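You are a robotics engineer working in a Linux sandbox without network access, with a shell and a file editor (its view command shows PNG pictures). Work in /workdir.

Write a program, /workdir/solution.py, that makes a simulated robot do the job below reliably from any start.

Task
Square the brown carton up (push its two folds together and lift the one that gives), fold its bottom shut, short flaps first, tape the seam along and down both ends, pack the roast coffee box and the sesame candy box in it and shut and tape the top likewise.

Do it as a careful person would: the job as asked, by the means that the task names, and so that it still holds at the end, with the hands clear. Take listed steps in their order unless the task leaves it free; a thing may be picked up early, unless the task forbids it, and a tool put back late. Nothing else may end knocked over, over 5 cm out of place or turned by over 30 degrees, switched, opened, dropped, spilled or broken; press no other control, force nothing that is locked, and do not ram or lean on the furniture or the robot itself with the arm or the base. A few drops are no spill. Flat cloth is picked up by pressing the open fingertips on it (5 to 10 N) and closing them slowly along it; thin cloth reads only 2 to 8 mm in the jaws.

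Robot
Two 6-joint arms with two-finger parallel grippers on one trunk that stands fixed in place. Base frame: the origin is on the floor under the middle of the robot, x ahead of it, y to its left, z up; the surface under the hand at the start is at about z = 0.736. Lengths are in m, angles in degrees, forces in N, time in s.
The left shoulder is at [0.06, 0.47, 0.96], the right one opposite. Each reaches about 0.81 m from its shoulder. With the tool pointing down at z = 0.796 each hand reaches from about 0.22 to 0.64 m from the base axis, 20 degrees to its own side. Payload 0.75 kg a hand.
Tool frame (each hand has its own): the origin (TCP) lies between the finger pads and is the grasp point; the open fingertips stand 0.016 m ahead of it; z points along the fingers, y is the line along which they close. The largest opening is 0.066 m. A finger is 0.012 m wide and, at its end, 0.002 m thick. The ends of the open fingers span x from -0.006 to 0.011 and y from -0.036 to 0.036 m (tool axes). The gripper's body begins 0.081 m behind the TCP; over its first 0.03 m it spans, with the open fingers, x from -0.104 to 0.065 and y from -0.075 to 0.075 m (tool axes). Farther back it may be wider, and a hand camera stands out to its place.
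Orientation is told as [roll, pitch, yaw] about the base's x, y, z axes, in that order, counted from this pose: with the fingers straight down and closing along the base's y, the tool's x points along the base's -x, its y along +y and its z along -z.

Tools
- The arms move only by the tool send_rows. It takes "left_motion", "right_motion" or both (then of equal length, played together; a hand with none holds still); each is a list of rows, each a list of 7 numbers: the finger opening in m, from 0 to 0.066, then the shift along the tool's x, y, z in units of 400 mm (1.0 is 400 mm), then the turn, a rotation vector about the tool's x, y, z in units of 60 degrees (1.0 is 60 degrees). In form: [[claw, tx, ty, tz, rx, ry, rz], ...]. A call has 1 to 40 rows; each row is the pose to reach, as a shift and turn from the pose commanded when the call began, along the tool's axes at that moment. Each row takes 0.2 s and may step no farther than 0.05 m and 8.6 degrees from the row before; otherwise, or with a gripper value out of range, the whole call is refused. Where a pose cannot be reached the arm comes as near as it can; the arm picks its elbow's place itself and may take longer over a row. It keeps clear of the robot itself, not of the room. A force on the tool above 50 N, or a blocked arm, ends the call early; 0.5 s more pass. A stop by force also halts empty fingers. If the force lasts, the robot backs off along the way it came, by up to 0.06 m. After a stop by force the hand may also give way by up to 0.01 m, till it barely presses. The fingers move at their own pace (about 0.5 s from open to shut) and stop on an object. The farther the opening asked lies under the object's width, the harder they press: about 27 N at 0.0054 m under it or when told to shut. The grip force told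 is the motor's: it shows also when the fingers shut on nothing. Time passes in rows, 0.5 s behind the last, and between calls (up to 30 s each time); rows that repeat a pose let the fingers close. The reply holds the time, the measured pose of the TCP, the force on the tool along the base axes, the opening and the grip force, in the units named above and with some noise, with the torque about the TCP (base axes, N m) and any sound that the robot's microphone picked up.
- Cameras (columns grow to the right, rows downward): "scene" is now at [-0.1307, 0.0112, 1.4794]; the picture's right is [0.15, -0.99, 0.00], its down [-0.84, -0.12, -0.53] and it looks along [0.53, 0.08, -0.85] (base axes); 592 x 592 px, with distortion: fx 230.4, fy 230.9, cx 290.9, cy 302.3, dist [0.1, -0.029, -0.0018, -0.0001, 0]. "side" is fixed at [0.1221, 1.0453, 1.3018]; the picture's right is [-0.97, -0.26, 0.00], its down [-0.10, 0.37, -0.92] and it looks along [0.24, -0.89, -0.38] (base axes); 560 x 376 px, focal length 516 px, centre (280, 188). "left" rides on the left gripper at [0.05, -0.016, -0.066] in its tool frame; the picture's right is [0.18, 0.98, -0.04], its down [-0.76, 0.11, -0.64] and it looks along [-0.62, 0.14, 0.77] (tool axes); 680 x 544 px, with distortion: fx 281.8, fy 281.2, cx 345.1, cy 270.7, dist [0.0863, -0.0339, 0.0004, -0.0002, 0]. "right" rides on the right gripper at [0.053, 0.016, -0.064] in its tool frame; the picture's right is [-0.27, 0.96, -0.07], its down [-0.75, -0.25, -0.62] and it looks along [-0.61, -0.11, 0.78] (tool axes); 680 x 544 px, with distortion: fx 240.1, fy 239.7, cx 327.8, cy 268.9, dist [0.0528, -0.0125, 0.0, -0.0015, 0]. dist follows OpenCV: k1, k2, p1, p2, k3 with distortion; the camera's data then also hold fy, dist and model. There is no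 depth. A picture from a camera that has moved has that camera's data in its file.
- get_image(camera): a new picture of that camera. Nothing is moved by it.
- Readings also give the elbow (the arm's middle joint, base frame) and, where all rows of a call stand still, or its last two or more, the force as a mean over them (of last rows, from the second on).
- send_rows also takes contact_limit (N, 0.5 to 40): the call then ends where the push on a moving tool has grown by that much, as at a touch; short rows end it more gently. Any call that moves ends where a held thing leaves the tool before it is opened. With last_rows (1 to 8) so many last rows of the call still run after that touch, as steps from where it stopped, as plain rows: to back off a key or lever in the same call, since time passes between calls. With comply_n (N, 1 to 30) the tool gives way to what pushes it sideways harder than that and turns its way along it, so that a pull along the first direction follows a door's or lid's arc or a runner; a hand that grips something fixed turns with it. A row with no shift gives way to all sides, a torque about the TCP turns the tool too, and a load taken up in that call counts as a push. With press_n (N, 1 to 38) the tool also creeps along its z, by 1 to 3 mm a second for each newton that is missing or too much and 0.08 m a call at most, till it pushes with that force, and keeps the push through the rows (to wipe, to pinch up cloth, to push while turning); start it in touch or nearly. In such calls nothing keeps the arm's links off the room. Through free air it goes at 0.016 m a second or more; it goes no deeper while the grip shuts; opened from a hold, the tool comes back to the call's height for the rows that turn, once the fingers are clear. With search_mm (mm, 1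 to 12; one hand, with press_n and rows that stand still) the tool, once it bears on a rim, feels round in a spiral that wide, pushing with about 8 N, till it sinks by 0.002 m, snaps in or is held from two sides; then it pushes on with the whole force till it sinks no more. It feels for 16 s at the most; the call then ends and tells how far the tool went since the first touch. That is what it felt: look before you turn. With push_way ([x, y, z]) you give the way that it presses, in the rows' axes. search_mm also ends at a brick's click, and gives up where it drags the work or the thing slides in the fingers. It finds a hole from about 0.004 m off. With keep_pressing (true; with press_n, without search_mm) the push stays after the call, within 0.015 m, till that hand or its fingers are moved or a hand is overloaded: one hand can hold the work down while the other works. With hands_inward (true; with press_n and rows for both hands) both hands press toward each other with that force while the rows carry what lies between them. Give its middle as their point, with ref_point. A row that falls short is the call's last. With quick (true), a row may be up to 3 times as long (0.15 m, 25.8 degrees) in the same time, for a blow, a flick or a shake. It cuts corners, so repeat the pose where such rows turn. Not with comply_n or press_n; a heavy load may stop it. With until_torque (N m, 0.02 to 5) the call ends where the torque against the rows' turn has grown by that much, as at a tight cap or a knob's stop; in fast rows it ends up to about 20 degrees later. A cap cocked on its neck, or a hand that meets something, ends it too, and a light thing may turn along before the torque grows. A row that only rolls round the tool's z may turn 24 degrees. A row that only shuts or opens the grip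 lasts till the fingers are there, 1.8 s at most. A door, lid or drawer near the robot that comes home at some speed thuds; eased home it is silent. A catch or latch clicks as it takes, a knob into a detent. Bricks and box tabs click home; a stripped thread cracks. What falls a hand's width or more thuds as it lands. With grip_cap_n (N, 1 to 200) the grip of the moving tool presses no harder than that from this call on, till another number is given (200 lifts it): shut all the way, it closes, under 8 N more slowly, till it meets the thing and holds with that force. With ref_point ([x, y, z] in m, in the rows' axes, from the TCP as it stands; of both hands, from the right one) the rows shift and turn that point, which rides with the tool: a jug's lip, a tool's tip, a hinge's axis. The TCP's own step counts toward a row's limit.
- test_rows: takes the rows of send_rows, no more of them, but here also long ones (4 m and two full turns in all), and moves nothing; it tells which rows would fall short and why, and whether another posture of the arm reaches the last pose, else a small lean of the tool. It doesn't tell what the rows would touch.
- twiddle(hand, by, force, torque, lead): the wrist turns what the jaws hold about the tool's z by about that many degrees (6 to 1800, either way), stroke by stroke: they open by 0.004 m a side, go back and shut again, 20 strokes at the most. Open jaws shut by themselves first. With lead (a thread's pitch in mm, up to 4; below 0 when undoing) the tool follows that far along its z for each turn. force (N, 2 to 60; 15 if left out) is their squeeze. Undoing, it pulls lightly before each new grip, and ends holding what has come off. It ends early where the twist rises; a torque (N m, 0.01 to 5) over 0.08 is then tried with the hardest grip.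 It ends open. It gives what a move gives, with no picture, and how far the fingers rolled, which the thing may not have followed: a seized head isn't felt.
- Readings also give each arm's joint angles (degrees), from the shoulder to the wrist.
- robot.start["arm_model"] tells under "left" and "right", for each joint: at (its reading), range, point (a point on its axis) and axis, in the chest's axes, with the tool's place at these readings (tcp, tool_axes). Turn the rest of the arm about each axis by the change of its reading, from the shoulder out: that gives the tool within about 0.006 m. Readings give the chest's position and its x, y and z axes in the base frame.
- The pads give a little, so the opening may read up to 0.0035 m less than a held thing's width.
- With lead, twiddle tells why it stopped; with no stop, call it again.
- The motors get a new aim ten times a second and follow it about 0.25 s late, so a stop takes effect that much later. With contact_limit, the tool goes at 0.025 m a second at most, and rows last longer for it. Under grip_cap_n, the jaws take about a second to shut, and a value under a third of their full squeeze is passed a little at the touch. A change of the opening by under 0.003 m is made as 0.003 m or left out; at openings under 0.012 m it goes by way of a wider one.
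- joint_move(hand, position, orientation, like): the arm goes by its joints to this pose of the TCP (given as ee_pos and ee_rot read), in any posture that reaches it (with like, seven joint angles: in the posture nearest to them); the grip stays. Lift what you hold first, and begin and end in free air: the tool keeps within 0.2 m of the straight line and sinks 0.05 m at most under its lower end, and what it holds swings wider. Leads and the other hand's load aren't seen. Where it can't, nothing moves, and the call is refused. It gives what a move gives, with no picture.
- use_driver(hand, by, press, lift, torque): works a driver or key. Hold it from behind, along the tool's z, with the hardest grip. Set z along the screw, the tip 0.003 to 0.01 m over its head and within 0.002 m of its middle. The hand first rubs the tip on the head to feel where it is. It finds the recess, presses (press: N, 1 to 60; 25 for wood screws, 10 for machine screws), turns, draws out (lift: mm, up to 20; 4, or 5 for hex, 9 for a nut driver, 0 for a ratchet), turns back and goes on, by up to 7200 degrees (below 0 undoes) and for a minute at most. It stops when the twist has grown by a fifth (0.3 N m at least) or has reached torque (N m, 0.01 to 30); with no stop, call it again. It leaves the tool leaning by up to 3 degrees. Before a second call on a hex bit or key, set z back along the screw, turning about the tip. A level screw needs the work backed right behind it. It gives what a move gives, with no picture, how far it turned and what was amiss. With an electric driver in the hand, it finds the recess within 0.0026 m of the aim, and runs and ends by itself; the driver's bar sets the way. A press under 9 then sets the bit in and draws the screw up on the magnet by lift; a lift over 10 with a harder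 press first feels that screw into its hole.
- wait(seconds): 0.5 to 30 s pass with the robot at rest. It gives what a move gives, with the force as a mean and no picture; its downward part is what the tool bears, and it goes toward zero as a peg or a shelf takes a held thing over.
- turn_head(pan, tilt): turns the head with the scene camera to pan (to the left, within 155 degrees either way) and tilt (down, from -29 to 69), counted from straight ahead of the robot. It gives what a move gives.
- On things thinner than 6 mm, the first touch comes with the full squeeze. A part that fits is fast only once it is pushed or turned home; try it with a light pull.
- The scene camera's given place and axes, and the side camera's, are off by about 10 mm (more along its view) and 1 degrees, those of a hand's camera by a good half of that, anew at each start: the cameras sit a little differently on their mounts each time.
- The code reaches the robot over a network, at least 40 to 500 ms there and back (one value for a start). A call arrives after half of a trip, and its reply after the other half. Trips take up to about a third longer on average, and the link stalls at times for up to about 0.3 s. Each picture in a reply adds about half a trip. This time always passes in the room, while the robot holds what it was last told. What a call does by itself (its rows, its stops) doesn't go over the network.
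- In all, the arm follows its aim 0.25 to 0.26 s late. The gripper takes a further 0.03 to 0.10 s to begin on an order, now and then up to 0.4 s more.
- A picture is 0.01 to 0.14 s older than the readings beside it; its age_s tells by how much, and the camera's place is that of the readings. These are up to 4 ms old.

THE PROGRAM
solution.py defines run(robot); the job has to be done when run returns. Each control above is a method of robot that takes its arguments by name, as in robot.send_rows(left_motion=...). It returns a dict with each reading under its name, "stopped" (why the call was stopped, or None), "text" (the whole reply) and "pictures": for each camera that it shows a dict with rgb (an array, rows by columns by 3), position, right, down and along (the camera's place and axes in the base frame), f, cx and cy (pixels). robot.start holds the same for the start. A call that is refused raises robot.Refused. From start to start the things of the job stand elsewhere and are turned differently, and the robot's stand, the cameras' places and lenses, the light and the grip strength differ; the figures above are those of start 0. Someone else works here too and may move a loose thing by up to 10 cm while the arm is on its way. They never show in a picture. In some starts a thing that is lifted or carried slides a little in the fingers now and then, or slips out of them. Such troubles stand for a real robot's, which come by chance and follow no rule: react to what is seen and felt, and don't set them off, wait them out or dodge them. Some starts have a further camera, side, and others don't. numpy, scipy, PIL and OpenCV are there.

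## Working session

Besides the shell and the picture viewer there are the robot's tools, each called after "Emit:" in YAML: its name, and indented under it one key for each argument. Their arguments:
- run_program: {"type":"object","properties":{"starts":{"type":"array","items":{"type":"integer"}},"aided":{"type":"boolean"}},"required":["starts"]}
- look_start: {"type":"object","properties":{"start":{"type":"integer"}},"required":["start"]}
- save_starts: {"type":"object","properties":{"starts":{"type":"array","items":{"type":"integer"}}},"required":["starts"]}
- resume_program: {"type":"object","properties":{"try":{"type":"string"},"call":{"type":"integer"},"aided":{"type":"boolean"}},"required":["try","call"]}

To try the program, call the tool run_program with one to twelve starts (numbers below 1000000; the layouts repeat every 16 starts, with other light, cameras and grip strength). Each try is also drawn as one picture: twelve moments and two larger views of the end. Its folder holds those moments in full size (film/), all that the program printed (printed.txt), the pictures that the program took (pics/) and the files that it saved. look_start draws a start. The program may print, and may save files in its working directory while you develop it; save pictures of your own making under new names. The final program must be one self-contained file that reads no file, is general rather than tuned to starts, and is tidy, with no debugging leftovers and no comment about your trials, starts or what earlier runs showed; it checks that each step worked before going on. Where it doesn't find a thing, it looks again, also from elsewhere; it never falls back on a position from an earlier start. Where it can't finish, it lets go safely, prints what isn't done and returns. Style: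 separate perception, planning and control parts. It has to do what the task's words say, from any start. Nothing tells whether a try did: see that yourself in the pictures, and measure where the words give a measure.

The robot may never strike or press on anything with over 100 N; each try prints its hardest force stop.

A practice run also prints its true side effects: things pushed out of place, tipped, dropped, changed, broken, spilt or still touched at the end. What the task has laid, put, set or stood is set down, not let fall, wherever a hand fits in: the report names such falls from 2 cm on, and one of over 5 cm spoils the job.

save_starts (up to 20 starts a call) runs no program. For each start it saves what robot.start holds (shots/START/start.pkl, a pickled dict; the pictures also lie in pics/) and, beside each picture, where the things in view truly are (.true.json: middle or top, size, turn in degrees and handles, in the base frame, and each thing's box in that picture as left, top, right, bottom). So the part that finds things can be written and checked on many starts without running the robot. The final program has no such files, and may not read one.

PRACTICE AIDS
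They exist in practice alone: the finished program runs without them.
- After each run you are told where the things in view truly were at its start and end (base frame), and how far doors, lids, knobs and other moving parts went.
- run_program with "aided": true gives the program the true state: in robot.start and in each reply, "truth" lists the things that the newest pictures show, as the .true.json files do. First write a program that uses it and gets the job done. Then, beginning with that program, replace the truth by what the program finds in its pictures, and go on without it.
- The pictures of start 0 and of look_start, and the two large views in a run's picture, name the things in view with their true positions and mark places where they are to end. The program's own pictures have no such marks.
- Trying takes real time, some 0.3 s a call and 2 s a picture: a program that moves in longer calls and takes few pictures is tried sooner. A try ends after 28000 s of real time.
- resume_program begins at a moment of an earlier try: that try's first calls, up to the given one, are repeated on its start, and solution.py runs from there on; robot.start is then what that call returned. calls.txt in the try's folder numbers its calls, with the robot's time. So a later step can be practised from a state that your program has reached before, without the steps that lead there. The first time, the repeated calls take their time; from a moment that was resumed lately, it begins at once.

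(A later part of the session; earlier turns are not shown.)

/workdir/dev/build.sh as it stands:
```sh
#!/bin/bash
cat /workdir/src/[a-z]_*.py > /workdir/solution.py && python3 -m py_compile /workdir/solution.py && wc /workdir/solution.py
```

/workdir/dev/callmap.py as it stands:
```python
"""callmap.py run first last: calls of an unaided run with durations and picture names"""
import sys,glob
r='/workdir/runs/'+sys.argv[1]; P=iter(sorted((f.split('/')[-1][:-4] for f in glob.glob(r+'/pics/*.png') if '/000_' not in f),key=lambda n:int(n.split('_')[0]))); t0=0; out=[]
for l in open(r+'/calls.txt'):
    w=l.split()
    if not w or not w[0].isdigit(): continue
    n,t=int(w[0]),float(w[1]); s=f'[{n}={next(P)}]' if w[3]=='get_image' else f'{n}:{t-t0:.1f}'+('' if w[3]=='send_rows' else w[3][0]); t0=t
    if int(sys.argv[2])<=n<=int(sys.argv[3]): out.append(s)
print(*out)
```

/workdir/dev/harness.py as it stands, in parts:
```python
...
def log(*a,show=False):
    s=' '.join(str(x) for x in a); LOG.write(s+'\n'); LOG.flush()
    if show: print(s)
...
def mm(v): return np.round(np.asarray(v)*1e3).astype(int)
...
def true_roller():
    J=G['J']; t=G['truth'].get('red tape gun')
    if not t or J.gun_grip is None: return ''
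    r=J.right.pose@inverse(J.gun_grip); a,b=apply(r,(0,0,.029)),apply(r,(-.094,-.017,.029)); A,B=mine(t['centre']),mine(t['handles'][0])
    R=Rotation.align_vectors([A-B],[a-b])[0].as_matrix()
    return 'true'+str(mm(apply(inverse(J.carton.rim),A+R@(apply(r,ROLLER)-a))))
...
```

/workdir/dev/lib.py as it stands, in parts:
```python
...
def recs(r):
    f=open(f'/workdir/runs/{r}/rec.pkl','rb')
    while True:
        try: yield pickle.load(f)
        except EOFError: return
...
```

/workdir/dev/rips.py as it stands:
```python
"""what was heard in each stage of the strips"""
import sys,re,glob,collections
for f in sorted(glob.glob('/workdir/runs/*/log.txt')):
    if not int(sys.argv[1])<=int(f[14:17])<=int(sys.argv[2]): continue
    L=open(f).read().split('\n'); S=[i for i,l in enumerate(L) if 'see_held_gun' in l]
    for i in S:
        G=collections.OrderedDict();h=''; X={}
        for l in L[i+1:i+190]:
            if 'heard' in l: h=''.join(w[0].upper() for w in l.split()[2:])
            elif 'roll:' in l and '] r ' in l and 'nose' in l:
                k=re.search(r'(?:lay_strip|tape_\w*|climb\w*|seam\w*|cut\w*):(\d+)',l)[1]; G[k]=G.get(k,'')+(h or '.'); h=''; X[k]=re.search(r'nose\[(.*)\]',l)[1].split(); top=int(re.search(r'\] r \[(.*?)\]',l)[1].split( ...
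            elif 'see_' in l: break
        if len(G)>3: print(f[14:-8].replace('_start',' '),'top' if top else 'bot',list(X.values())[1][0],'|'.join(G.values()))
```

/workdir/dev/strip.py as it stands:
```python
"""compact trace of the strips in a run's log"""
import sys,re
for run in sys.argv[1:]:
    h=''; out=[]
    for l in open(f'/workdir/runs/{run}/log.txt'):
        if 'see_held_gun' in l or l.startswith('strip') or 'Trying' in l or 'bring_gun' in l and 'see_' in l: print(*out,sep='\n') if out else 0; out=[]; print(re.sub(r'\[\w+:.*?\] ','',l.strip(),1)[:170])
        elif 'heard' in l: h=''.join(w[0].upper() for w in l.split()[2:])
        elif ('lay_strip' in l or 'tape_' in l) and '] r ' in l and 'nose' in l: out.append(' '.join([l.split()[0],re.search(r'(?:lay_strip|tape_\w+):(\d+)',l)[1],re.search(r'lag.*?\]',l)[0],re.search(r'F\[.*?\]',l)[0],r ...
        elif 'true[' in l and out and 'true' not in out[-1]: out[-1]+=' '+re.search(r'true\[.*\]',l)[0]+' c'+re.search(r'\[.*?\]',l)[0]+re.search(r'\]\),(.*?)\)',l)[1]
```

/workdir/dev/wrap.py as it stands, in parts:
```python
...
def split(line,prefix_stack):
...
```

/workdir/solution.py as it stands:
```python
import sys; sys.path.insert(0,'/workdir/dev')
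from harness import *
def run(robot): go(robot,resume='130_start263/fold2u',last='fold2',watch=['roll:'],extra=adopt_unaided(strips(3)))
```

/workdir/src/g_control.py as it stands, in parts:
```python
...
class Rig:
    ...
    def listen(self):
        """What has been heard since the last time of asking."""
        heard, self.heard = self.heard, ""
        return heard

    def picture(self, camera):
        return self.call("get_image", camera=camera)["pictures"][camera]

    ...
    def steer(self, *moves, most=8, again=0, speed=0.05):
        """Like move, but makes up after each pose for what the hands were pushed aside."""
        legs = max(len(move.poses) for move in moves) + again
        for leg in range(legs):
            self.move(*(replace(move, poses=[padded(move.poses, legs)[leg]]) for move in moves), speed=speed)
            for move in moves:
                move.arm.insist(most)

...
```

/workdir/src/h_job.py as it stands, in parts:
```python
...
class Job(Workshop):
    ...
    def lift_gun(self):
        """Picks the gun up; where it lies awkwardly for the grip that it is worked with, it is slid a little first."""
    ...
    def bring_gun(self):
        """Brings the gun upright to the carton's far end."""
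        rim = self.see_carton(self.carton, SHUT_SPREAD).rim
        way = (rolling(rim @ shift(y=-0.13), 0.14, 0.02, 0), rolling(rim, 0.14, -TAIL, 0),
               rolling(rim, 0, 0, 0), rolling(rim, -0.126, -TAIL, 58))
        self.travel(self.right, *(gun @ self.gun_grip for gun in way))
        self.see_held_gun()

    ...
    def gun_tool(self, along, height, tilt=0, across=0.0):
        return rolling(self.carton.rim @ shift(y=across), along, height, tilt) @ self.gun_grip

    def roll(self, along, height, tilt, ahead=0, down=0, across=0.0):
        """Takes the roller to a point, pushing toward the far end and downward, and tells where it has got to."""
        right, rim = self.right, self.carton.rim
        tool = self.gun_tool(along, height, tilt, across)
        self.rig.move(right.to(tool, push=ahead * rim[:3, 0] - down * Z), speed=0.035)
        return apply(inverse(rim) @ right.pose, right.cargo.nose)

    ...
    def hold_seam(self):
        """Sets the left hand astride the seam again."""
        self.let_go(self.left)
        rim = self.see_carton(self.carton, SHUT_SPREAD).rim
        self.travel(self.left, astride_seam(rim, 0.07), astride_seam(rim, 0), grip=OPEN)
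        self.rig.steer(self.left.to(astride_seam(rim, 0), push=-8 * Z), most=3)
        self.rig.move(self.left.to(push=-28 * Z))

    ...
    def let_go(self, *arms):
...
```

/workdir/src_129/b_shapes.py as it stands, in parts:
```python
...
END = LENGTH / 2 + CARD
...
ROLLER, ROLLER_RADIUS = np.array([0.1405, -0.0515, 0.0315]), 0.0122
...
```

View /tmp/m.png

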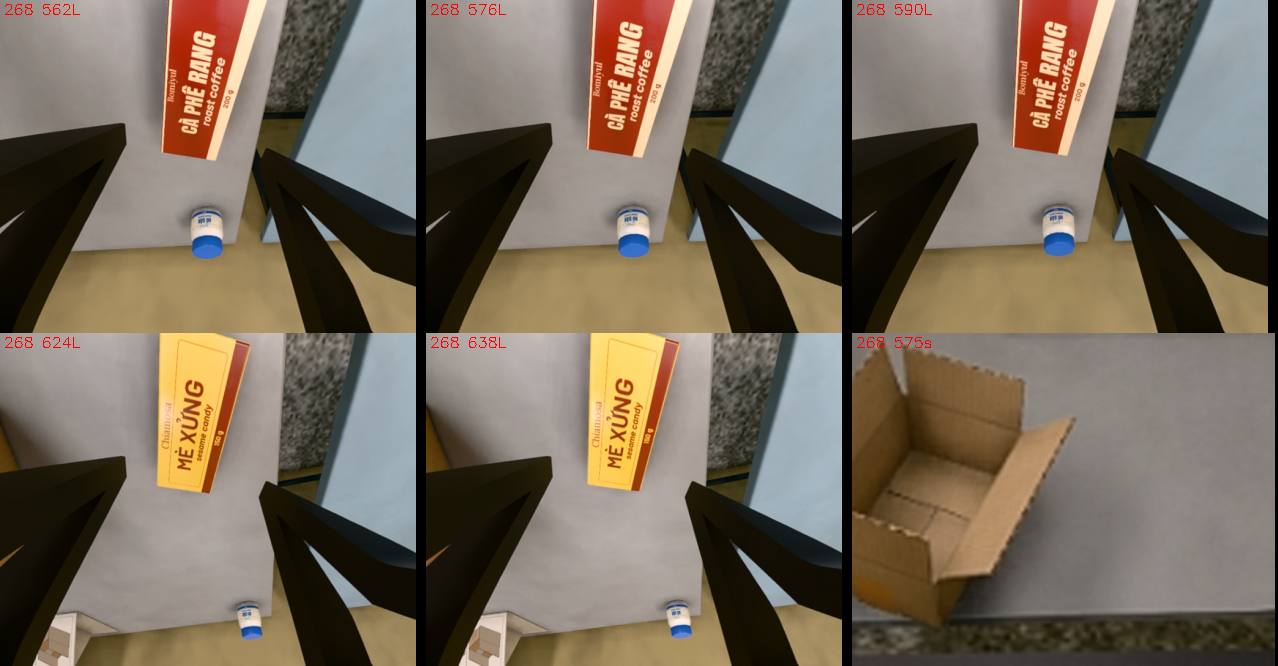

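```bash
cd /workdir; dev/build.sh >/dev/null; python3 dev/rips.py 132 132; python3 dev/strip.py 132_start263 2>/dev/null | sed 's/  */ /g;s/c\[.*//' | awk '/see_held/{n=0} n++<16' | head -36;  grep -n "check_seal" runs/132_start263/log.txt | grep see_ | cut -c1-60; python3 dev/callmap.py 132_start263 0 2000 | grep -o "\[[0-9]*=[0-9]*_right\]" | tr '\n' ' '
```

```text
132 263 top 112 .|R|SR|..........|.|SR|R|R|RRR|R|RR|.........|R|RSR|S
132 263 top 114 .|R|SR|R........|.|.|.|.|RRR|R|RR|.........|.|RSR|S
strip 826 stopped in row 8 (right hand): the held thing left the tool; the commanded pose is now the measured one
845 see_carton [ 0.391 -0.075 0.795] h-27.3 tilt0 c91 [90 90 90 90] err [0 0 0][ 0 -1 0][0 0 0] | bbf=90 btf=90 bw=92 ftf=90 rtf=90 rw=88 sup [0.94] 0.1s
849 see_held_gun in hand [ 6 1 -3] [ 0.6 -3.2 -0. ] err [1 3 5] handle [0 2 6] sup [0.67, 0.65] 0.5s
850 741 lag[ 0 -2 1] F[-7 -2 -4] [145 -79 -21] 
851 741 lag[ 0 -1 1] F[-8 -4 -5] [139 0 -44] 
852 743 lag[1 1 1] F[ 9 4 -5] [126 -2 -44] true[128 -5 -50] 
854 745 lag[ 8 -8 0] F[ 8 0 -5] [112 3 -42] R true[126 1 -52] 
856 752 lag[ 5 -7 3] F[11 2 -5] [107 1 -15] SR true[124 4 -22] 
858 754 lag[ 7 -8 2] F[ 8 2 -5] [104 -3 -6] true[125 1 -15] 
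860 754 lag[ 6 -8 0] F[ 2 -2 -9] [105 -2 -1] true[125 1 -9] 
862 754 lag[ 6 -8 0] F[ 2 -2 -8] [104 -2 2] true[126 4 -6] 
864 754 lag[ 6 -8 1] F[ 3 -1 -8] [104 -2 4] true[127 2 -5] 
866 754 lag[ 5 -8 1] F[ 3 -1 -7] [104 -1 8] true[123 3 1] 
868 754 lag[ 7 -9 0] F[ 1 0 -8] [102 -1 12] true[125 4 3] 
870 754 lag[ 7 -10 -1] F[ 1 -1 -7] [101 0 15] true[120 4 6] 
872 754 lag[ 8 -12 0] F[ 2 0 -8] [99 0 18] true[118 6 8] 
874 754 lag[ 9 -12 -1] F[ 2 -1 -8] [98 0 21] true[116 4 12] 
876 754 lag[ 11 -13 0] F[ 0 -1 -8] [95 0 23] true[97 6 15] 
986 see_held_gun in hand [ 6 2 -2] [ 0.7 -2.3 -0.1] err [1 3 5] handle [0 2 6] sup [0.62, 0.62] 0.5s
987 741 lag[-2 -1 0] F[-6 -2 -6] [146 -78 -20] 
988 741 lag[ 0 -2 2] F[-7 -4 -5] [138 0 -45] 
989 743 lag[1 0 1] F[ 9 4 -4] [125 -1 -44] true[128 -7 -50] 
991 745 lag[ 6 -8 0] F[11 1 -4] [114 3 -43] R true[126 0 -51] 
993 752 lag[ 5 -6 3] F[11 3 -5] [109 1 -14] SR true[124 3 -22] 
995 754 lag[ 7 -7 4] F[10 2 -5] [106 -4 -7] R true[125 1 -16] 
997 754 lag[ 6 -8 1] F[ 4 -1 -7] [106 -3 -2] true[126 5 -11] 
999 754 lag[ 6 -8 1] F[ 3 -1 -8] [106 -2 2] true[126 5 -7] 
1001 754 lag[ 5 -8 1] F[ 2 -1 -8] [106 -2 5] true[125 3 -4] 
1003 754 lag[ 6 -8 0] F[ 2 -1 -8] [106 -1 9] true[125 6 1] 
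1005 754 lag[ 6 -9 -1] F[ 2 -1 -8] [104 0 12] true[123 6 4] 
1007 754 lag[ 8 -11 -3] F[ 1 -2 -7] [101 1 17] true[119 8 8] 
1009 754 lag[ 9 -11 0] F[ 1 0 -6] [100 1 18] true[119 7 9] 
1011 754 lag[ 10 -12 -1] F[ 1 0 -8] [98 1 22] true[114 9 13] 
1013 758 lag[ 14 -16 -3] F[8 4 0] [79 3 23] true[86 12 14] 
131:938 see_carton [check_seal:823<tape:819] [ 0.391 -0.076 
133:946 see_carton [<genexpr>:830<check_seal:830<tape:819] [
135:952 see_carton [<genexpr>:830<check_seal:830<tape:819] [
137:958 see_carton [<genexpr>:830<check_seal:830<tape:819] [
249:1072 see_carton [check_seal:823<tape:819] [ 0.392 -0.076
251:1080 see_carton [<genexpr>:830<check_seal:830<tape:819] Traceback (most recent call last):
  File "/workdir/dev/callmap.py", line 7, in <module>
    n,t=int(w[0]),float(w[1]); s=f'[{n}={next(P)}]' if w[3]=='get_image' else f'{n}:{t-t0:.1f}'+('' if w[3]=='send_rows' else w[3][0]); t0=t
                                         ~~~~^^^
StopIteration
```

```bash
cd /workdir/dev; grep -n "GUN_PLATE\|^ROLL\|^GUN_HOLD\|^END\|HALF_SHUT" ../src/b_shapes.py | head; cat >> harness.py <<'EOF'
def probes(J):
    J.hold_seam()
    for i in range(3):
        try: J.lift_gun(); J.bring_gun(); break
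        except Failure as e: J.let_go(J.right); J.gun_home=None
    R=J.rig; w=END+ROLLER_RADIUS
    R.steer(J.right.to(J.gun_tool(.145,-.02,across=-.08),J.gun_tool(.14,-.03)),most=2,speed=.08)
    for z,t,a in [(-.02,t,0) for t in(-6,0,3,6,9,12,16)]+[(-.035,t,0) for t in(0,3,6,9)]+[(-.005,t,0) for t in(0,6,12)]+[(-.02,0,a) for a in(.006,.012,.018,.026,-.012,-.018,-.026)]:
        J.roll(.14,z,t,across=a); J.roll(w,z,t,across=a); R.listen(); s=''
        for f in(6,9):
            p=J.roll(w,z,t,-f,across=a); h=R.listen().strip(); s+=f' {f}N {mm(p)} {h};'
            if h: break
        R.picture('scene'); log(z,t,a,s,true_roller(),show=True); J.roll(.14,z,t,across=a)
EOF
./mk.sh "resume='130_start263/fold2u',last='fold2',extra=adopt_unaided(probes)"
```

```text
10:HALF_SHUT = LONG_HINGE + CARD / 2
11:END = LENGTH / 2 + CARD
16:ROLLER, ROLLER_RADIUS = np.array([0.1405, -0.0515, 0.0315]), 0.0122
17:ROLL, ROLL_RADIUS, HUB_RADIUS = np.array([0.0355, 0.009, 0.0315]), 0.054, 0.0365
20:GUN_HOLD, GUN_MIDDLE, GUN_WEIGHT = np.array([-0.044, -0.017, 0.022]), np.array([0.005, 0, 0.027]), 4.1
21:GUN_PLATE = [(-0.039, -0.033, 0), (-0.039, 0.023, 0), (0.066, 0.023, 0), (0.15, -0.045, 0), (0.145, -0.059, 0)]
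146:    return np.vstack([*gun_shape(base), apply(base, GUN_PLATE)])
```

Emit:
resume_program:
  try: "129_start263"
  call: 758
  aided: true

```text
start 263: the program ran to its end; ended at 1409 s after 158 calls; force stops 0; side effects: gift carton back top is still touched; gift carton front top is still touched; parcel gun is still touched; picture: runs/133_start263/film.png
truly, at the start (base frame, m): brown carton middle [0.405, -0.184, 0.744], turned -79.0 degrees; roast coffee box middle [0.41, 0.041, 0.774], turned -62.0 degrees; brown carton inside top [0.361, -0.193, 0.821], turned -79.0 degrees; sesame candy box middle [0.589, -0.058, 0.764], turned -98.0 degrees; brown carton left wall middle [0.398, -0.15, 0.751], turned to 2.0 degrees (shut 90.0, open 0.0); brown carton back wall middle [0.433, -0.332, 0.753], turned to 178.0 degrees (shut 90.0, open 0.0); brown carton left bottom flap middle [0.315, -0.166, 0.751], turned to 0.0 degrees (shut 90.0, open 0.0); brown carton left top flap middle [0.482, -0.134, 0.751], turned to 0.0 degrees (shut 90.0, open 0.0); brown carton back top flap middle [0.52, -0.315, 0.753], turned to 0.0 degrees (shut 90.0, open 0.0); brown carton back bottom flap middle [0.346, -0.348, 0.753], turned to 0.0 degrees (shut 90.0, open 0.0); brown carton front bottom flap middle [0.318, -0.201, 0.744], turned to 0.0 degrees (shut 90.0, open 0.0); brown carton front top flap middle [0.492, -0.168, 0.744], turned to 0.0 degrees (shut 90.0, open 0.0); red tape gun middle [0.482, -0.599, 0.771], turned -38.0 degrees; carton leaflet middle [0.807, -0.316, 0.875], turned -95.0 degrees
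truly, at the end (base frame, m): brown carton middle [0.363, -0.151, 0.795], turned 152.0 degrees; brown carton right top flap middle [0.333, -0.047, 0.842], turned to 90.0 degrees (shut 90.0, open 0.0); brown carton back top flap middle [0.414, -0.047, 0.845], turned to 90.3 degrees (shut 90.0, open 0.0); brown carton front top flap middle [0.381, -0.118, 0.845], turned to 90.3 degrees (shut 90.0, open 0.0); brown carton right wall middle [0.298, -0.03, 0.795], turned to 88.3 degrees (shut 90.0, open 0.0); red tape gun middle [0.56, -0.207, 0.937], turned -57.0 degrees; brown carton back wall middle [0.431, -0.014, 0.795], turned to 91.7 degrees (shut 90.0, open 0.0); brown carton back bottom flap middle [0.414, -0.047, 0.744], turned to 90.0 degrees (shut 90.0, open 0.0); brown carton left top flap middle [0.462, -0.118, 0.842], turned to 90.0 degrees (shut 90.0, open 0.0); brown carton left wall middle [0.496, -0.135, 0.795], turned to 88.3 degrees (shut 90.0, open 0.0); carton leaflet middle [0.807, -0.316, 0.875], turned -95.0 degrees
truly, parts that move: brown carton left wall turns from 90 (shut) to 0 (open) degrees: 2 at the start, 2 to 88.4 on the way, 88.3 at the end; brown carton back wall turns from 90 (shut) to 0 (open) degrees: 178 at the start, 91.6 to 178 on the way, 91.7 at the end; brown carton left bottom flap turns from 90 (shut) to 0 (open) degrees: 0 at the start, 0 to 89.7 on the way, 89.7 at the end; brown carton left top flap turns from 90 (shut) to 0 (open) degrees: 0 at the start, 0 to 90 on the way, 90 at the end; brown carton back top flap turns from 90 (shut) to 0 (open) degrees: 0 at the start, 0 to 90.3 on the way, 90.3 at the end; brown carton back bottom flap turns from 90 (shut) to 0 (open) degrees: 0 at the start, 0 to 90 on the way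, 90 at the end; brown carton front bottom flap turns from 90 (shut) to 0 (open) degrees: 0 at the start, 0 to 0 on the way, 0 at the end; brown carton front top flap turns from 90 (shut) to 0 (open) degrees: 0 at the start, 0 to 90.3 on the way, 90.3 at the end
resumed dq [np.float64(84.3), np.float64(0.4)]
reached  799 1323.4
-0.02 -6 0  6N [112   4 -18] rip; true[125   1 -28]
-0.02 0 0  6N [111   4 -20] ; 9N [ 99   8 -20] ; true[125   4 -32]
-0.02 3 0  6N [112   3 -20] ; 9N [103   7 -20] ; true[126   1 -32]
-0.02 6 0  6N [114   1 -22] ; 9N [ 97   8 -21] ; true[124  -2 -34]
-0.02 9 0  6N [111   3 -21] ; 9N [ 97   8 -21] ; true[124  -1 -36]
-0.02 12 0  6N [109   4 -22] ; 9N [ 97   7 -23] ; true[125  -4 -37]
-0.02 16 0  6N [110   2 -22] rip; true[123 -11 -38]
-0.035 0 0  6N [110   3 -35] ; 9N [ 99   8 -34] rip; true[123  -3 -57]
-0.035 3 0  6N [108   5 -35] ; 9N [ 99   8 -34] ; true[126  -5 -57]
-0.035 6 0  6N [105   3 -37] ; 9N [ 98   7 -36] ; true[124  -4 -58]
-0.035 9 0  6N [106   6 -35] ; 9N [ 97   8 -36] ; true[125  -5 -58]
-0.005 0 0  6N [108   5  -5] ; 9N [100   6  -4] snap, rip; true[126  -8 -32]
-0.005 6 0  6N [101   7  -6] ; 9N [99  8 -6] ; true[126  -4 -31]
-0.005 12 0  6N [103   5  -7] ; 9N [96  8 -7] rip; true[126  -6 -30]
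-0.02 0 0.006  6N [108  11 -19] ; 9N [100  14 -19] rip; true[124  -2 -49]
-0.02 0 0.012  6N [103  19 -19] ; 9N [100  19 -19] ; true[124   4 -50]
-0.02 0 0.018  6N [102  25 -19] ; 9N [ 99  25 -20] ; true[127   9 -51]
-0.02 0 0.026  6N [102  32 -20] ; 9N [100  34 -18] ; true[124  17 -50]
-0.02 0 -0.012  6N [103  -6 -21] ; 9N [101  -5 -20] ; true[124 -20 -51]
-0.02 0 -0.018  6N [103 -11 -20] ; 9N [101 -12 -19] ; true[125 -27 -53]
-0.02 0 -0.026  6N [104 -21 -21] ; 9N [102 -20 -21] ; true[126 -35 -53]
```

```bash
cd /workdir; dev/build.sh >/dev/null; cat > /tmp/t.py <<'EOF'
import sys; sys.path.insert(0,'/workdir/dev')
from harness import *
import glob
far=np.array([cos(27),-sin(27),0])
R=[r for r in recs('133_start263') if r['arm']=='right' and r['where'].startswith('roll')]
g={int(l.split()[0]):re.search(r' g(\S+)',l)[1]+re.search(r' nose.*',l)[0] for l in open('/workdir/runs/133_start263/log.txt') if '[roll' in l}
for r in R[:24]: print(r['n'],round(r['push']@far),'F',round(r['F'][:3]@far,1),'T',(np.cross(far,Z)@r['F'][3:]).round(2),'tau',(r['F']@r['J']).round(2),g[r['n']])
print(R[2]['q'])
for f in sorted(glob.glob('/workdir/runs/1[123]*/log.txt')):
    L=[l for l in open(f) if '[roll:' in l][:2]
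    if len(L)==2:
        rs=[r for r in recs(f[14:-8]) if r['where'].startswith('roll')][:2]
        print(f[14:-8],*[re.search(r' g(\S+)',l)[1]+re.search(r' nose\[ *\d+',l)[0] for l in L],'dF',round((rs[1]['F']-rs[0]['F'])[:3]@far,1),'dT',(np.cross(far,Z)@(rs[1]['F']-rs[0]['F'])[3:]).round(2))
EOF
python3 /tmp/t.py
```

```text
834 0 F -6.8 T 0.08 tau [ 0.9   3.11  4.24 -0.73  2.2  -0.05] 21.8/20N nose[141   0 -21]
835 0 F 7.6 T 0.0 tau [-1.15  1.65 -1.44 -0.12 -1.86 -0.07] 21.8/20N nose[124  -1 -20]
836 -6 F 10.9 T 0.76 tau [-2.96  1.75 -1.91 -1.2  -2.64 -0.64] 22.7/20N nose[112   4 -18]
838 0 F -6.3 T -0.11 tau [ 0.51  2.97  4.06 -0.52  2.07  0.14] 22.1/20N nose[143  -2 -21]
839 0 F 6.7 T -0.16 tau [-0.99  2.6  -0.56 -0.08 -1.37  0.06] 22.1/20N nose[138  -1 -20]
840 0 F 6.3 T -0.13 tau [-0.62  2.39 -0.84 -0.   -1.39 -0.  ] 22.1/20N nose[124  -2 -22]
841 -6 F 9.4 T 0.78 tau [-2.67  2.7  -0.92 -1.33 -2.08 -0.62] 22.7/20N nose[111   4 -20]
842 -9 F 10.2 T 0.99 tau [-3.08  2.41 -1.43 -1.46 -2.54 -0.65] 23.9/20N nose[ 99   8 -20]
844 0 F -6.1 T -0.21 tau [ 0.99  3.5   4.49 -0.35  2.21  0.14] 22.1/20N nose[143  -1 -22]
845 0 F 6.7 T -0.19 tau [-1.07  2.6  -0.56 -0.08 -1.29  0.07] 22.1/20N nose[137  -2 -21]
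846 0 F 6.1 T -0.16 tau [-0.84  2.6  -0.52 -0.06 -1.2   0.02] 22.1/20N nose[124  -2 -20]
847 -6 F 8.8 T 0.79 tau [-2.82  2.91 -0.38 -1.41 -1.74 -0.65] 22.5/20N nose[112   3 -20]
848 -9 F 10.0 T 1.12 tau [-3.49  2.5  -0.84 -1.86 -2.06 -0.91] 23.3/20N nose[103   7 -20]
850 0 F -5.0 T -0.26 tau [ 1.02  2.95  3.77 -0.09  1.88  0.18] 21.8/20N nose[141  -2 -22]
851 0 F 6.6 T -0.15 tau [-0.91  2.63 -0.68 -0.05 -1.3   0.03] 21.8/20N nose[136  -2 -21]
852 0 F 5.7 T -0.17 tau [-0.57  2.75 -0.49 -0.   -1.08  0.04] 21.8/20N nose[124  -1 -22]
853 -6 F 6.2 T 0.85 tau [-2.22  3.28  0.81 -1.48 -0.9  -0.7 ] 22.5/20N nose[114   1 -22]
854 -9 F 9.1 T 1.09 tau [-2.94  2.77 -0.8  -1.57 -2.05 -0.76] 23.7/20N nose[ 97   8 -21]
856 0 F -5.5 T -0.1 tau [ 0.58  2.66  4.11 -0.2   1.99  0.12] 22.3/20N nose[143   0 -20]
857 0 F 5.8 T -0.19 tau [-0.77  2.62 -0.5   0.   -1.05  0.08] 22.3/20N nose[137  -1 -21]
858 0 F 5.7 T -0.21 tau [-0.86  2.5  -0.48 -0.04 -0.96  0.04] 22.1/20N nose[124  -1 -21]
859 -6 F 8.0 T 0.7 tau [-2.44  2.66 -0.5  -1.21 -1.47 -0.59] 22.5/20N nose[111   3 -21]
860 -9 F 9.4 T 1.05 tau [-3.5   2.36 -0.82 -1.58 -1.94 -0.71] 23.5/20N nose[ 97   8 -21]
862 0 F -3.3 T -0.24 tau [-0.12  2.76  3.85 -0.23  1.83  0.12] 22.3/20N nose[140  -2 -22]
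[ 23.9  28.8  70.   34.2  56.  -48.5]
110_start76 21.9 nose[125 22.5 nose[117 dF 1.9 dT 1.08
110_start80 21.8 nose[124 22.0 nose[120 dF 1.6 dT 1.14
110_start82 21.9 nose[126 22.6 nose[112 dF 1.6 dT 0.84
110_start86 21.9 nose[126 22.1 nose[121 dF 3.5 dT 1.07
110_start87 21.9 nose[125 21.9 nose[121 dF 2.3 dT 1.11
110_start88 21.8 nose[125 22.0 nose[121 dF 3.5 dT 1.2
110_start89 21.8 nose[126 22.4 nose[115 dF 0.2 dT 1.0
110_start90 22.0 nose[125 22.3 nose[115 dF -1.1 dT 1.07
110_start91 21.7 nose[127 22.1 nose[122 dF 2.2 dT 1.15
110_start92 21.8 nose[126 22.2 nose[120 dF 0.5 dT 1.18
110_start93 22.0 nose[126 22.3 nose[115 dF 1.5 dT 1.05
110_start94 21.8 nose[126 21.8 nose[121 dF 3.8 dT 1.09
113_start214 21.8 nose[133 22.9 nose[121 dF 0.9 dT 0.96
115_start231 21.8/33N nose[123 21.8/33N nose[118 dF 1.2 dT 1.14
115_start232 21.8/29N nose[123 22.0/29N nose[120 dF 2.8 dT 1.2
115_start233 22.0/28N nose[126 22.0/28N nose[121 dF 6.1 dT 1.18
120_start233 21.7/28N nose[126 22.0/28N nose[120 dF 2.8 dT 1.11
125_start250 21.7/32N nose[125 21.9/32N nose[121 dF 3.1 dT 1.29
125_start252 21.9/33N nose[125 21.9/33N nose[120 dF 4.0 dT 1.1
128_start259 21.9/24N nose[125 22.2/24N nose[117 dF 3.5 dT 1.01
130_start263 21.8/20N nose[124 22.7/20N nose[113 dF 1.2 dT 1.01
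130_start264 21.7/33N nose[125 22.0/33N nose[120 dF 2.5 dT 1.12
130_start268 21.8/30N nose[124 22.1/31N nose[120 dF 2.5 dT 1.14
130_start271 21.8/33N nose[125 22.1/33N nose[117 dF 2.6 dT 0.96
131_start263 21.8/20N nose[125 22.7/20N nose[112 dF 2.2 dT 0.88
132_start263 21.8/20N nose[126 22.7/20N nose[112 dF 1.2 dT 0.89
133_start263 21.8/20N nose[141 21.8/20N nose[124 dF 14.5 dT -0.08
```

```bash
cd /workdir; cat > dev/walltorque.py <<'EOF'
from harness import *
import glob
far=np.array([cos(26),-sin(26),0])
for run in sys.argv[1:]:
    H={int(l.split()[1]):''.join(w[0].upper() for w in l.split()[2:]) for l in open(f'/workdir/runs/{run}/log.txt') if 'heard' in l}
    g={int(l.split()[0]):(re.search(r' g([\d.]+)',l)[1],*map(int,re.search(r' nose\[(.*)\]',l)[1].split())) for l in open(f'/workdir/runs/{run}/log.txt') if '[roll' in l}
    s='';last=-99
    for r in recs(run):
        if r['arm']=='right' and r['where'].startswith('roll') and g[r['n']][1]>50:
            T=np.cross(far,Z)@r['F'][3:]
            if r['n']>last+9: s+=f'\n{run[:3]} {run[9:]}:'; T0=T
            else: s+=f" {g[r['n']][1]},{g[r['n']][3]}:{T-T0:.2f}{H.get(r['n'],'')}"
            last=r['n']
    print(s,end='')
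print()
EOF
cd dev; python3 walltorque.py 130_start264 130_start271 128_start259 110_start82 110_start90 110_start93 130_start263 131_start263 132_start263
```

```text
130 264: 120,-44:1.12R 118,-17:0.86R 117,-3:0.99R 117,-1:0.91 111,9:0.76R 103,15:0.28 76,15:0.02 74,16:-0.01R 54,16:0.07R
130 264: 118,-43:1.05R 116,-15:0.75R 116,-4:0.89 115,-1:0.89 110,8:0.96R 110,9:0.77 108,13:0.47 87,17:0.09 79,16:0.03 76,16:0.06R 57,17:0.07R
130 271: 117,-44:0.96R 116,-15:0.70R 116,-3:0.82 116,-1:0.91 114,4:0.77R 110,9:0.64 110,10:0.66 108,13:0.57 90,16:0.11 79,16:-0.02 76,16:-0.03R 55,16:-0.04R
128 259: 117,-44:1.00R 114,-9:0.61 113,-5:0.78R 113,-2:0.76 112,4:0.63 107,10:0.58R 105,14:0.46 82,17:-0.02 76,16:-0.06R 54,15:-0.01R
128 259: 115,-43:0.94R 114,-14:0.57R 112,-7:0.79R 112,-3:0.77 108,8:0.74R 107,9:0.50 104,13:0.39 82,14:-0.09 77,15:-0.05R 59,15:0.03R
110 82: 112,-44:0.84 102,-43:0.90R 102,-16:0.76R 102,-7:0.83R 102,-4:0.80 102,1:0.68 100,6:0.85R 96,9:0.74 96,11:0.69 92,15:0.48 78,15:-0.04 75,15:0.01R 55,15:-0.03R
110 82: 110,-42:0.95R 110,-15:0.52 109,-6:0.71 110,0:0.65 108,5:0.59 104,8:0.50R 104,10:0.44 101,14:0.33 90,15:0.10 81,15:0.01 75,16:0.01R 55,16:0.02R
110 90: 115,-45:1.07R 114,-17:0.77R 114,-3:0.71 114,-1:0.85 106,8:0.67R 106,9:0.60 105,9:0.53 95,13:0.13 80,13:-0.05 75,14:-0.05R 53,14:0.11R
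110 90: 115,-44:0.89R 113,-15:0.63 113,-3:0.73R 113,1:0.69 105,10:0.72R 103,12:0.37 81,15:0.01R 76,16:-0.11 56,15:-0.13R
110 93: 115,-42:1.05R 114,-16:0.79R 113,1:0.77R 108,6:0.67 108,4:0.81 108,5:0.83 105,8:0.57 91,11:0.19 79,11:0.07 74,11:0.09 53,11:0.09R
110 93: 113,-44:0.94R 111,-15:0.61R 111,-4:0.77R 111,1:0.65 106,7:0.54 105,10:0.42 101,13:0.30 81,14:-0.08R 75,14:-0.05R 55,14:-0.03R
130 263: 113,-44:1.02R 112,-15:0.61 112,-2:0.73 112,-2:0.65 111,3:0.78R 109,9:0.61R 107,9:0.63 105,10:0.59 105,13:0.48 97,17:0.28 79,17:-0.05 75,17:0.02R 54,17:0.09R
130 263: 115,-44:0.89R 112,-14:0.63 112,-6:0.76R 113,-2:0.80 112,1:0.78 110,10:0.64 106,13:0.56 105,15:0.45 97,19:0.22 80,19:-0.02 79,19:-0.01R 57,19:0.04R
131 263: 112,-43:0.88RSR 110,-15:0.56 108,-5:0.65 108,-1:0.73 108,0:0.69 108,4:0.64 105,12:0.46 101,15:0.42 99,18:0.38 84,22:0.09 79,21:0.04 57,21:0.08
131 263: 113,-42:0.86RSR 111,-15:0.66 111,-4:0.84SR 111,-2:0.82 110,1:0.83 110,5:0.76 104,13:0.60 103,16:0.45 100,19:0.32 82,20:0.00 79,20:-0.01R 56,19:0.07R
132 263: 112,-42:0.89R 107,-15:0.73SR 104,-6:0.70 105,-1:0.51 104,2:0.49 104,4:0.51 104,8:0.34 102,12:0.26 101,15:0.20 99,18:0.18 98,21:0.16 95,23:0.09 76,23:-0.05 77,23:-0.07SR 59,22:0.07R
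132 263: 114,-43:0.90R 109,-14:0.65SR 106,-7:0.71R 106,-2:0.51 106,2:0.48 106,5:0.51 106,9:0.49 104,12:0.29 101,17:0.21 100,18:0.22 98,22:0.11 79,23:-0.09 80,22:-0.08 59,22:0.03
```

```bash
cd /workdir; ls; ls src; wc -l src/*.py; diff -ru src_129 src | head -400
```

```text
__pycache__
dev
pics
runs
shots
solution.py
src
src_074
src_080
src_082
src_085
src_094
src_102
src_110
src_111
src_114
src_119
src_121
src_123
src_124
src_129
start0
view
a_geometry.py
b_shapes.py
c_vision.py
d_calibration.py
e_planning.py
f_poses.py
g_control.py
h_job.py
   232 src/a_geometry.py
   181 src/b_shapes.py
   491 src/c_vision.py
    55 src/d_calibration.py
   201 src/e_planning.py
   407 src/f_poses.py
   292 src/g_control.py
  1002 src/h_job.py
  2861 total
diff -ru src_129/c_vision.py src/c_vision.py
--- src_129/c_vision.py	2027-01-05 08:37:26.078885099 +0000
+++ src/c_vision.py	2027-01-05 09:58:01.855689733 +0000
@@ -318,12 +318,14 @@
 
 
 class GunColours:
-    """Where a view shows the red of the gun's handle and hub, and the orange of its tape."""
+    """Where a view shows the red of the gun's handle and hub, and the orange of its tape; glare makes both paler."""
 
     def __init__(self, view):
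-        red = view.warm & (view.warmth > 0.6) & (view.hue > 0.7)
-        pale = view.warm & ~red & (view.warmth < 1.0)
-        self.view, self.red, self.orange = view, view.votes(red), view.votes(view.warm & ~red) * ~pale
+        red = view.warm & (view.hue > 0.7) & (view.warmth * view.hue > 0.42)
+        glare = (view.rgb[..., 0] > 1.25) & (view.warmth > 0.1)
+        orange = view.warm & ~red
+        pale = orange & (view.warmth < 1.0) | glare & ~view.warm
+        self.view, self.red, self.orange = view, view.votes(red) * (red | ~glare), view.votes(orange) * ~pale
 
     def screen(self, base):
         """The gun's plate, if it is on the camera's side of the coloured parts."""
@@ -360,7 +362,8 @@
     base = placed(result.values) @ rest
     votes = np.concatenate([each.votes(base) for each in colours])
     plausible = result.good and result.support * (votes > 0).sum() > 0.22 * len(votes)
-    return plausible * (votes.sum() - 0.3 * np.abs(votes).sum()), base
+    by_colour, by_outline = votes.sum() - 0.3 * np.abs(votes).sum(), result.support - 0.8
+    return plausible * max(by_colour, by_outline), base
 
 
 def find_gun(views, bench, last=None):
diff -ru src_129/g_control.py src/g_control.py
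--- src_129/g_control.py	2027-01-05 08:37:26.078846709 +0000
+++ src/g_control.py	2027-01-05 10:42:48.074970686 +0000
@@ -43,7 +43,7 @@
 
     def read(self, reply):
         self.q = np.delete(reply[self.name + "_joint angles"], 2)
-        self.gap = reply[self.name + "_finger_gap"]
+        self.gap, self.force = reply[self.name + "_finger_gap"], reply[self.name + "_ft_force"]
 
     def stopped(self):
         """After a stop the robot orders about what holds the arm where it is; later rows count from there."""
@@ -71,6 +71,10 @@
     def holds(self):
         return self.grip == 0 and self.gap > self.EMPTY_GAP
 
+    @property
+    def grounded(self):
+        return self.force[2] > 12
+
     def spheres(self, q):
         links = self.model.links(q)
         carried = np.c_[apply(links[4], self.cargo.spheres[:, :3]), self.cargo.spheres[:, 3]]
diff -ru src_129/h_job.py src/h_job.py
--- src_129/h_job.py	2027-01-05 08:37:26.078919729 +0000
+++ src/h_job.py	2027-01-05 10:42:48.074778846 +0000
@@ -309,9 +309,10 @@
         problem = {arm: arm.model for arm in rig.arms}, self.room, self.things("carton"), start, goal
         plan = sliding_plan(*problem) or pushing_plan(*problem)
         require(plan, "the hands do not get at the flat carton's edges")
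+        offsets = dict.fromkeys(plan, offset)
 
         def at(stage, out, height, force=0):
-            return [arm.to(raised(at_edge(edges[stage], *stance, out), height + offset),
+            return [arm.to(raised(at_edge(edges[stage], *stance, out), height + offsets[arm]),
                            push=-force * edges[stage][:3, 1]) for arm, (edges, stance) in plan.items()]
 
         def clamped():
@@ -324,6 +325,8 @@
             return
         for out, height in ((0.015, 0.025), (0.015, 0.01), (0.014, 0.003), (0.01, 0.002), (0.006, 0.001), (0.002, 0)):
             rig.steer(*at(0, out, height), most=3)
+            for arm in plan:
+                offsets[arm] += 0.002 * arm.grounded
         rig.move(*at(0, -0.002, 0), speed=0.02)
         if len(plan) == 1:
             rig.move(*at(-1, 0, 0.001), speed=0.02, contact_limit=30)
@@ -720,73 +723,76 @@
             self.park(self.right)
         raise Failure("the tape gun is not back in its place")
 
-    def lay_strip(self):
-        """Lays one strip up the far end, along the seam and down the near end, and cuts it."""
-        rig, left, right, rim = self.rig, self.left, self.right, self.carton.rim
-        far, wall = rim[:3, 0], END + ROLLER_RADIUS
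-
-        def tool(along, height, tilt=0):
-            return rolling(rim, along, height, tilt) @ self.gun_grip
-
-        def roll(along, height, tilt, push):
-            rig.move(right.to(tool(along, height, tilt), push=push), speed=0.035)
-
-        def roller():
-            return apply(inverse(rim) @ right.pose, right.cargo.nose)
+    def gun_tool(self, along, height, tilt=0, across=0.0):
+        return rolling(self.carton.rim @ shift(y=across), along, height, tilt) @ self.gun_grip
 
+    def roll(self, along, height, tilt, ahead=0, down=0, across=0.0):
+        """Takes the roller to a point, pushing toward the far end and downward, and tells where it has got to."""
+        right, rim = self.right, self.carton.rim
+        tool = self.gun_tool(along, height, tilt, across)
+        self.rig.move(right.to(tool, push=ahead * rim[:3, 0] - down * Z), speed=0.035)
+        return apply(inverse(rim) @ right.pose, right.cargo.nose)
+
+    def tape_far_end(self):
+        """Rolls up the wall and over its edge, allowing for the grip's give and for the arm's drift to the left."""
+        rig, wall, across = self.rig, END + ROLLER_RADIUS, -0.006
         rig.listen()
-        rig.steer(right.to(shift(*-0.08 * rim[:3, 1]) @ tool(0.145, -0.02), tool(0.14, -TAIL)), most=2, speed=0.08)
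+        way = self.gun_tool(0.145, -0.02, across=-0.08), self.gun_tool(0.14, -TAIL)
+        rig.steer(self.right.to(*way), most=2, speed=0.08)
         require("thud" not in rig.listen(), "the tape gun has slid in the hand")
-        roll(wall, -TAIL, 0, 0)
+        self.roll(wall, -TAIL, 0)
         for force in (6, 8, 10):
-            roll(wall, -TAIL, 0, -force * far)
+            pressed = self.roll(wall, -TAIL, 0, -force)[0]
             if "rip" in rig.listen():
                 break
         else:
             raise Failure("the tape does not take")
-        right.ease()
-        roll(wall, -0.012, 6, -force * far)
-        on_wall = roller()[0]
+        self.right.ease()
+        give = np.clip(wall - pressed - 0.005, 0, 0.008)
+        on_wall = self.roll(wall - give, -0.012, 6, -force, across=across / 3)[0]
         for height in np.arange(-0.004, 0.03, 0.003):
-            roll(wall - 0.004, height, 6, -force * far)
-            if roller()[0] < on_wall - 0.009:
+            roller = self.roll(wall - 0.004 - give / 2, height, 6, -force, across=across)
+            if roller[0] < on_wall - 0.009:
                 break
-        for height in max(height, roller()[2] - 0.002) + np.arange(0, 0.013, 0.003):
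-            roll(0.108, height, 6, -5 * far)
-            if roller()[0] < on_wall - 0.014:
-                break
-        else:
-            raise Failure("the roller is caught at the carton's edge")
-        roll(0.095, ROLLER_RADIUS, 6, -4 * far - 4 * Z)
-        roll(0.06, ROLLER_RADIUS, 5, -2 * far - 8 * Z)
-        roll(0.02, ROLLER_RADIUS, 5, -2 * far - 12 * Z)
+        for height in max(height, roller[2] - 0.002) + np.arange(0, 0.013, 0.003):
+            if self.roll(0.108 - give / 2, height, 6, -5, across=across)[0] < on_wall - 0.014:
+                return self.roll(0.095, ROLLER_RADIUS, 6, -4, 4, across)
+        raise Failure("the roller is caught at the carton's edge")
+
+    def tape_seam(self):
+        """Rolls along the seam; once the tape holds the flaps, the left hand makes way and presses beside it."""
+        rig, left, rim = self.rig, self.left, self.carton.rim
+        self.roll(0.06, ROLLER_RADIUS, 5, -2, 8, across=-0.002)
+        self.roll(0.02, ROLLER_RADIUS, 5, -2, 12, across=-0.002)
         require("rip" in rig.listen(), "the tape does not unwind")
         rig.move(left.to(push=0))
         rig.move(left.to(raised(left.aim, 0.03)))
         rig.move(left.to(shift(*0.07 * rim[:3, 1]) @ left.aim, beside_seam(rim, 0.025), grip=0))
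         rig.move(left.to(beside_seam(rim, 0.005)), speed=0.06)
         rig.move(left.to(push=-25 * Z))
-        for along, tilt in ((-0.03, 25), (-0.08, 45), (-0.105, 58)):
-            roll(along, ROLLER_RADIUS, tilt, -6 * Z)
-        on_top = roller()[2]
+        self.roll(-0.03, ROLLER_RADIUS, 25, down=6)
+        self.roll(-0.08, ROLLER_RADIUS, 45, down=6)
+
+    def tape_near_end(self):
+        """Rolls over the edge and down the wall, and tips the gun until its blade has cut the tape."""
+        rig, wall = self.rig, -END - ROLLER_RADIUS
+        on_top = self.roll(-0.105, ROLLER_RADIUS, 58, down=6)[2]
         for along in np.arange(-0.111, -0.14, -0.003):
-            roll(along, 0, 58, -6 * Z)
-            if roller()[2] < on_top - 0.015:
+            if self.roll(along, 0, 58, down=6)[2] < on_top - 0.015:
                 break
-        roll(-wall, -0.02, 58, 4.5 * far)
-        give = np.clip(wall + roller()[0], 0, 0.008)
-        roll(give - wall, -0.035, 58, 6 * far)
+        wall = np.clip(self.roll(wall, -0.02, 58, 4.5)[0], wall, wall + 0.008)
+        self.roll(wall, -0.035, 58, 6)
         rig.listen()
         for tilt in (45, 40, 35, 30):
-            roll(give - wall, -0.039, tilt, 4 * far)
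+            self.roll(wall, -0.039, tilt, 4)
             if "snap" in rig.listen():
                 break
         else:
             raise Failure("the tape was not cut")
-        away = tool(-0.15, 0.01 - TAIL, tilt), shift(*-0.04 * rim[:3, 1]) @ tool(-0.16, 0.04, tilt)
-        rig.move(right.to(*away, push=0), speed=0.05)
-        rig.move(left.to(push=0))
-        rig.move(left.to(backed(left.aim, 0.1)))
+        away = self.gun_tool(-0.15, 0.01 - TAIL, tilt), self.gun_tool(-0.16, 0.04, tilt, -0.04)
+        rig.move(self.right.to(*away, push=0), speed=0.05)
+        rig.move(self.left.to(push=0))
+        rig.move(self.left.to(backed(self.left.aim, 0.1)))
 
     def hold_seam(self):
         """Sets the left hand astride the seam again."""
@@ -803,7 +809,9 @@
             self.restore_gun()
             self.lift_gun()
         self.bring_gun()
-        self.lay_strip()
+        self.tape_far_end()
+        self.tape_seam()
+        self.tape_near_end()
         try:
             self.attempt(self.restore_gun)
         except Failure:
```

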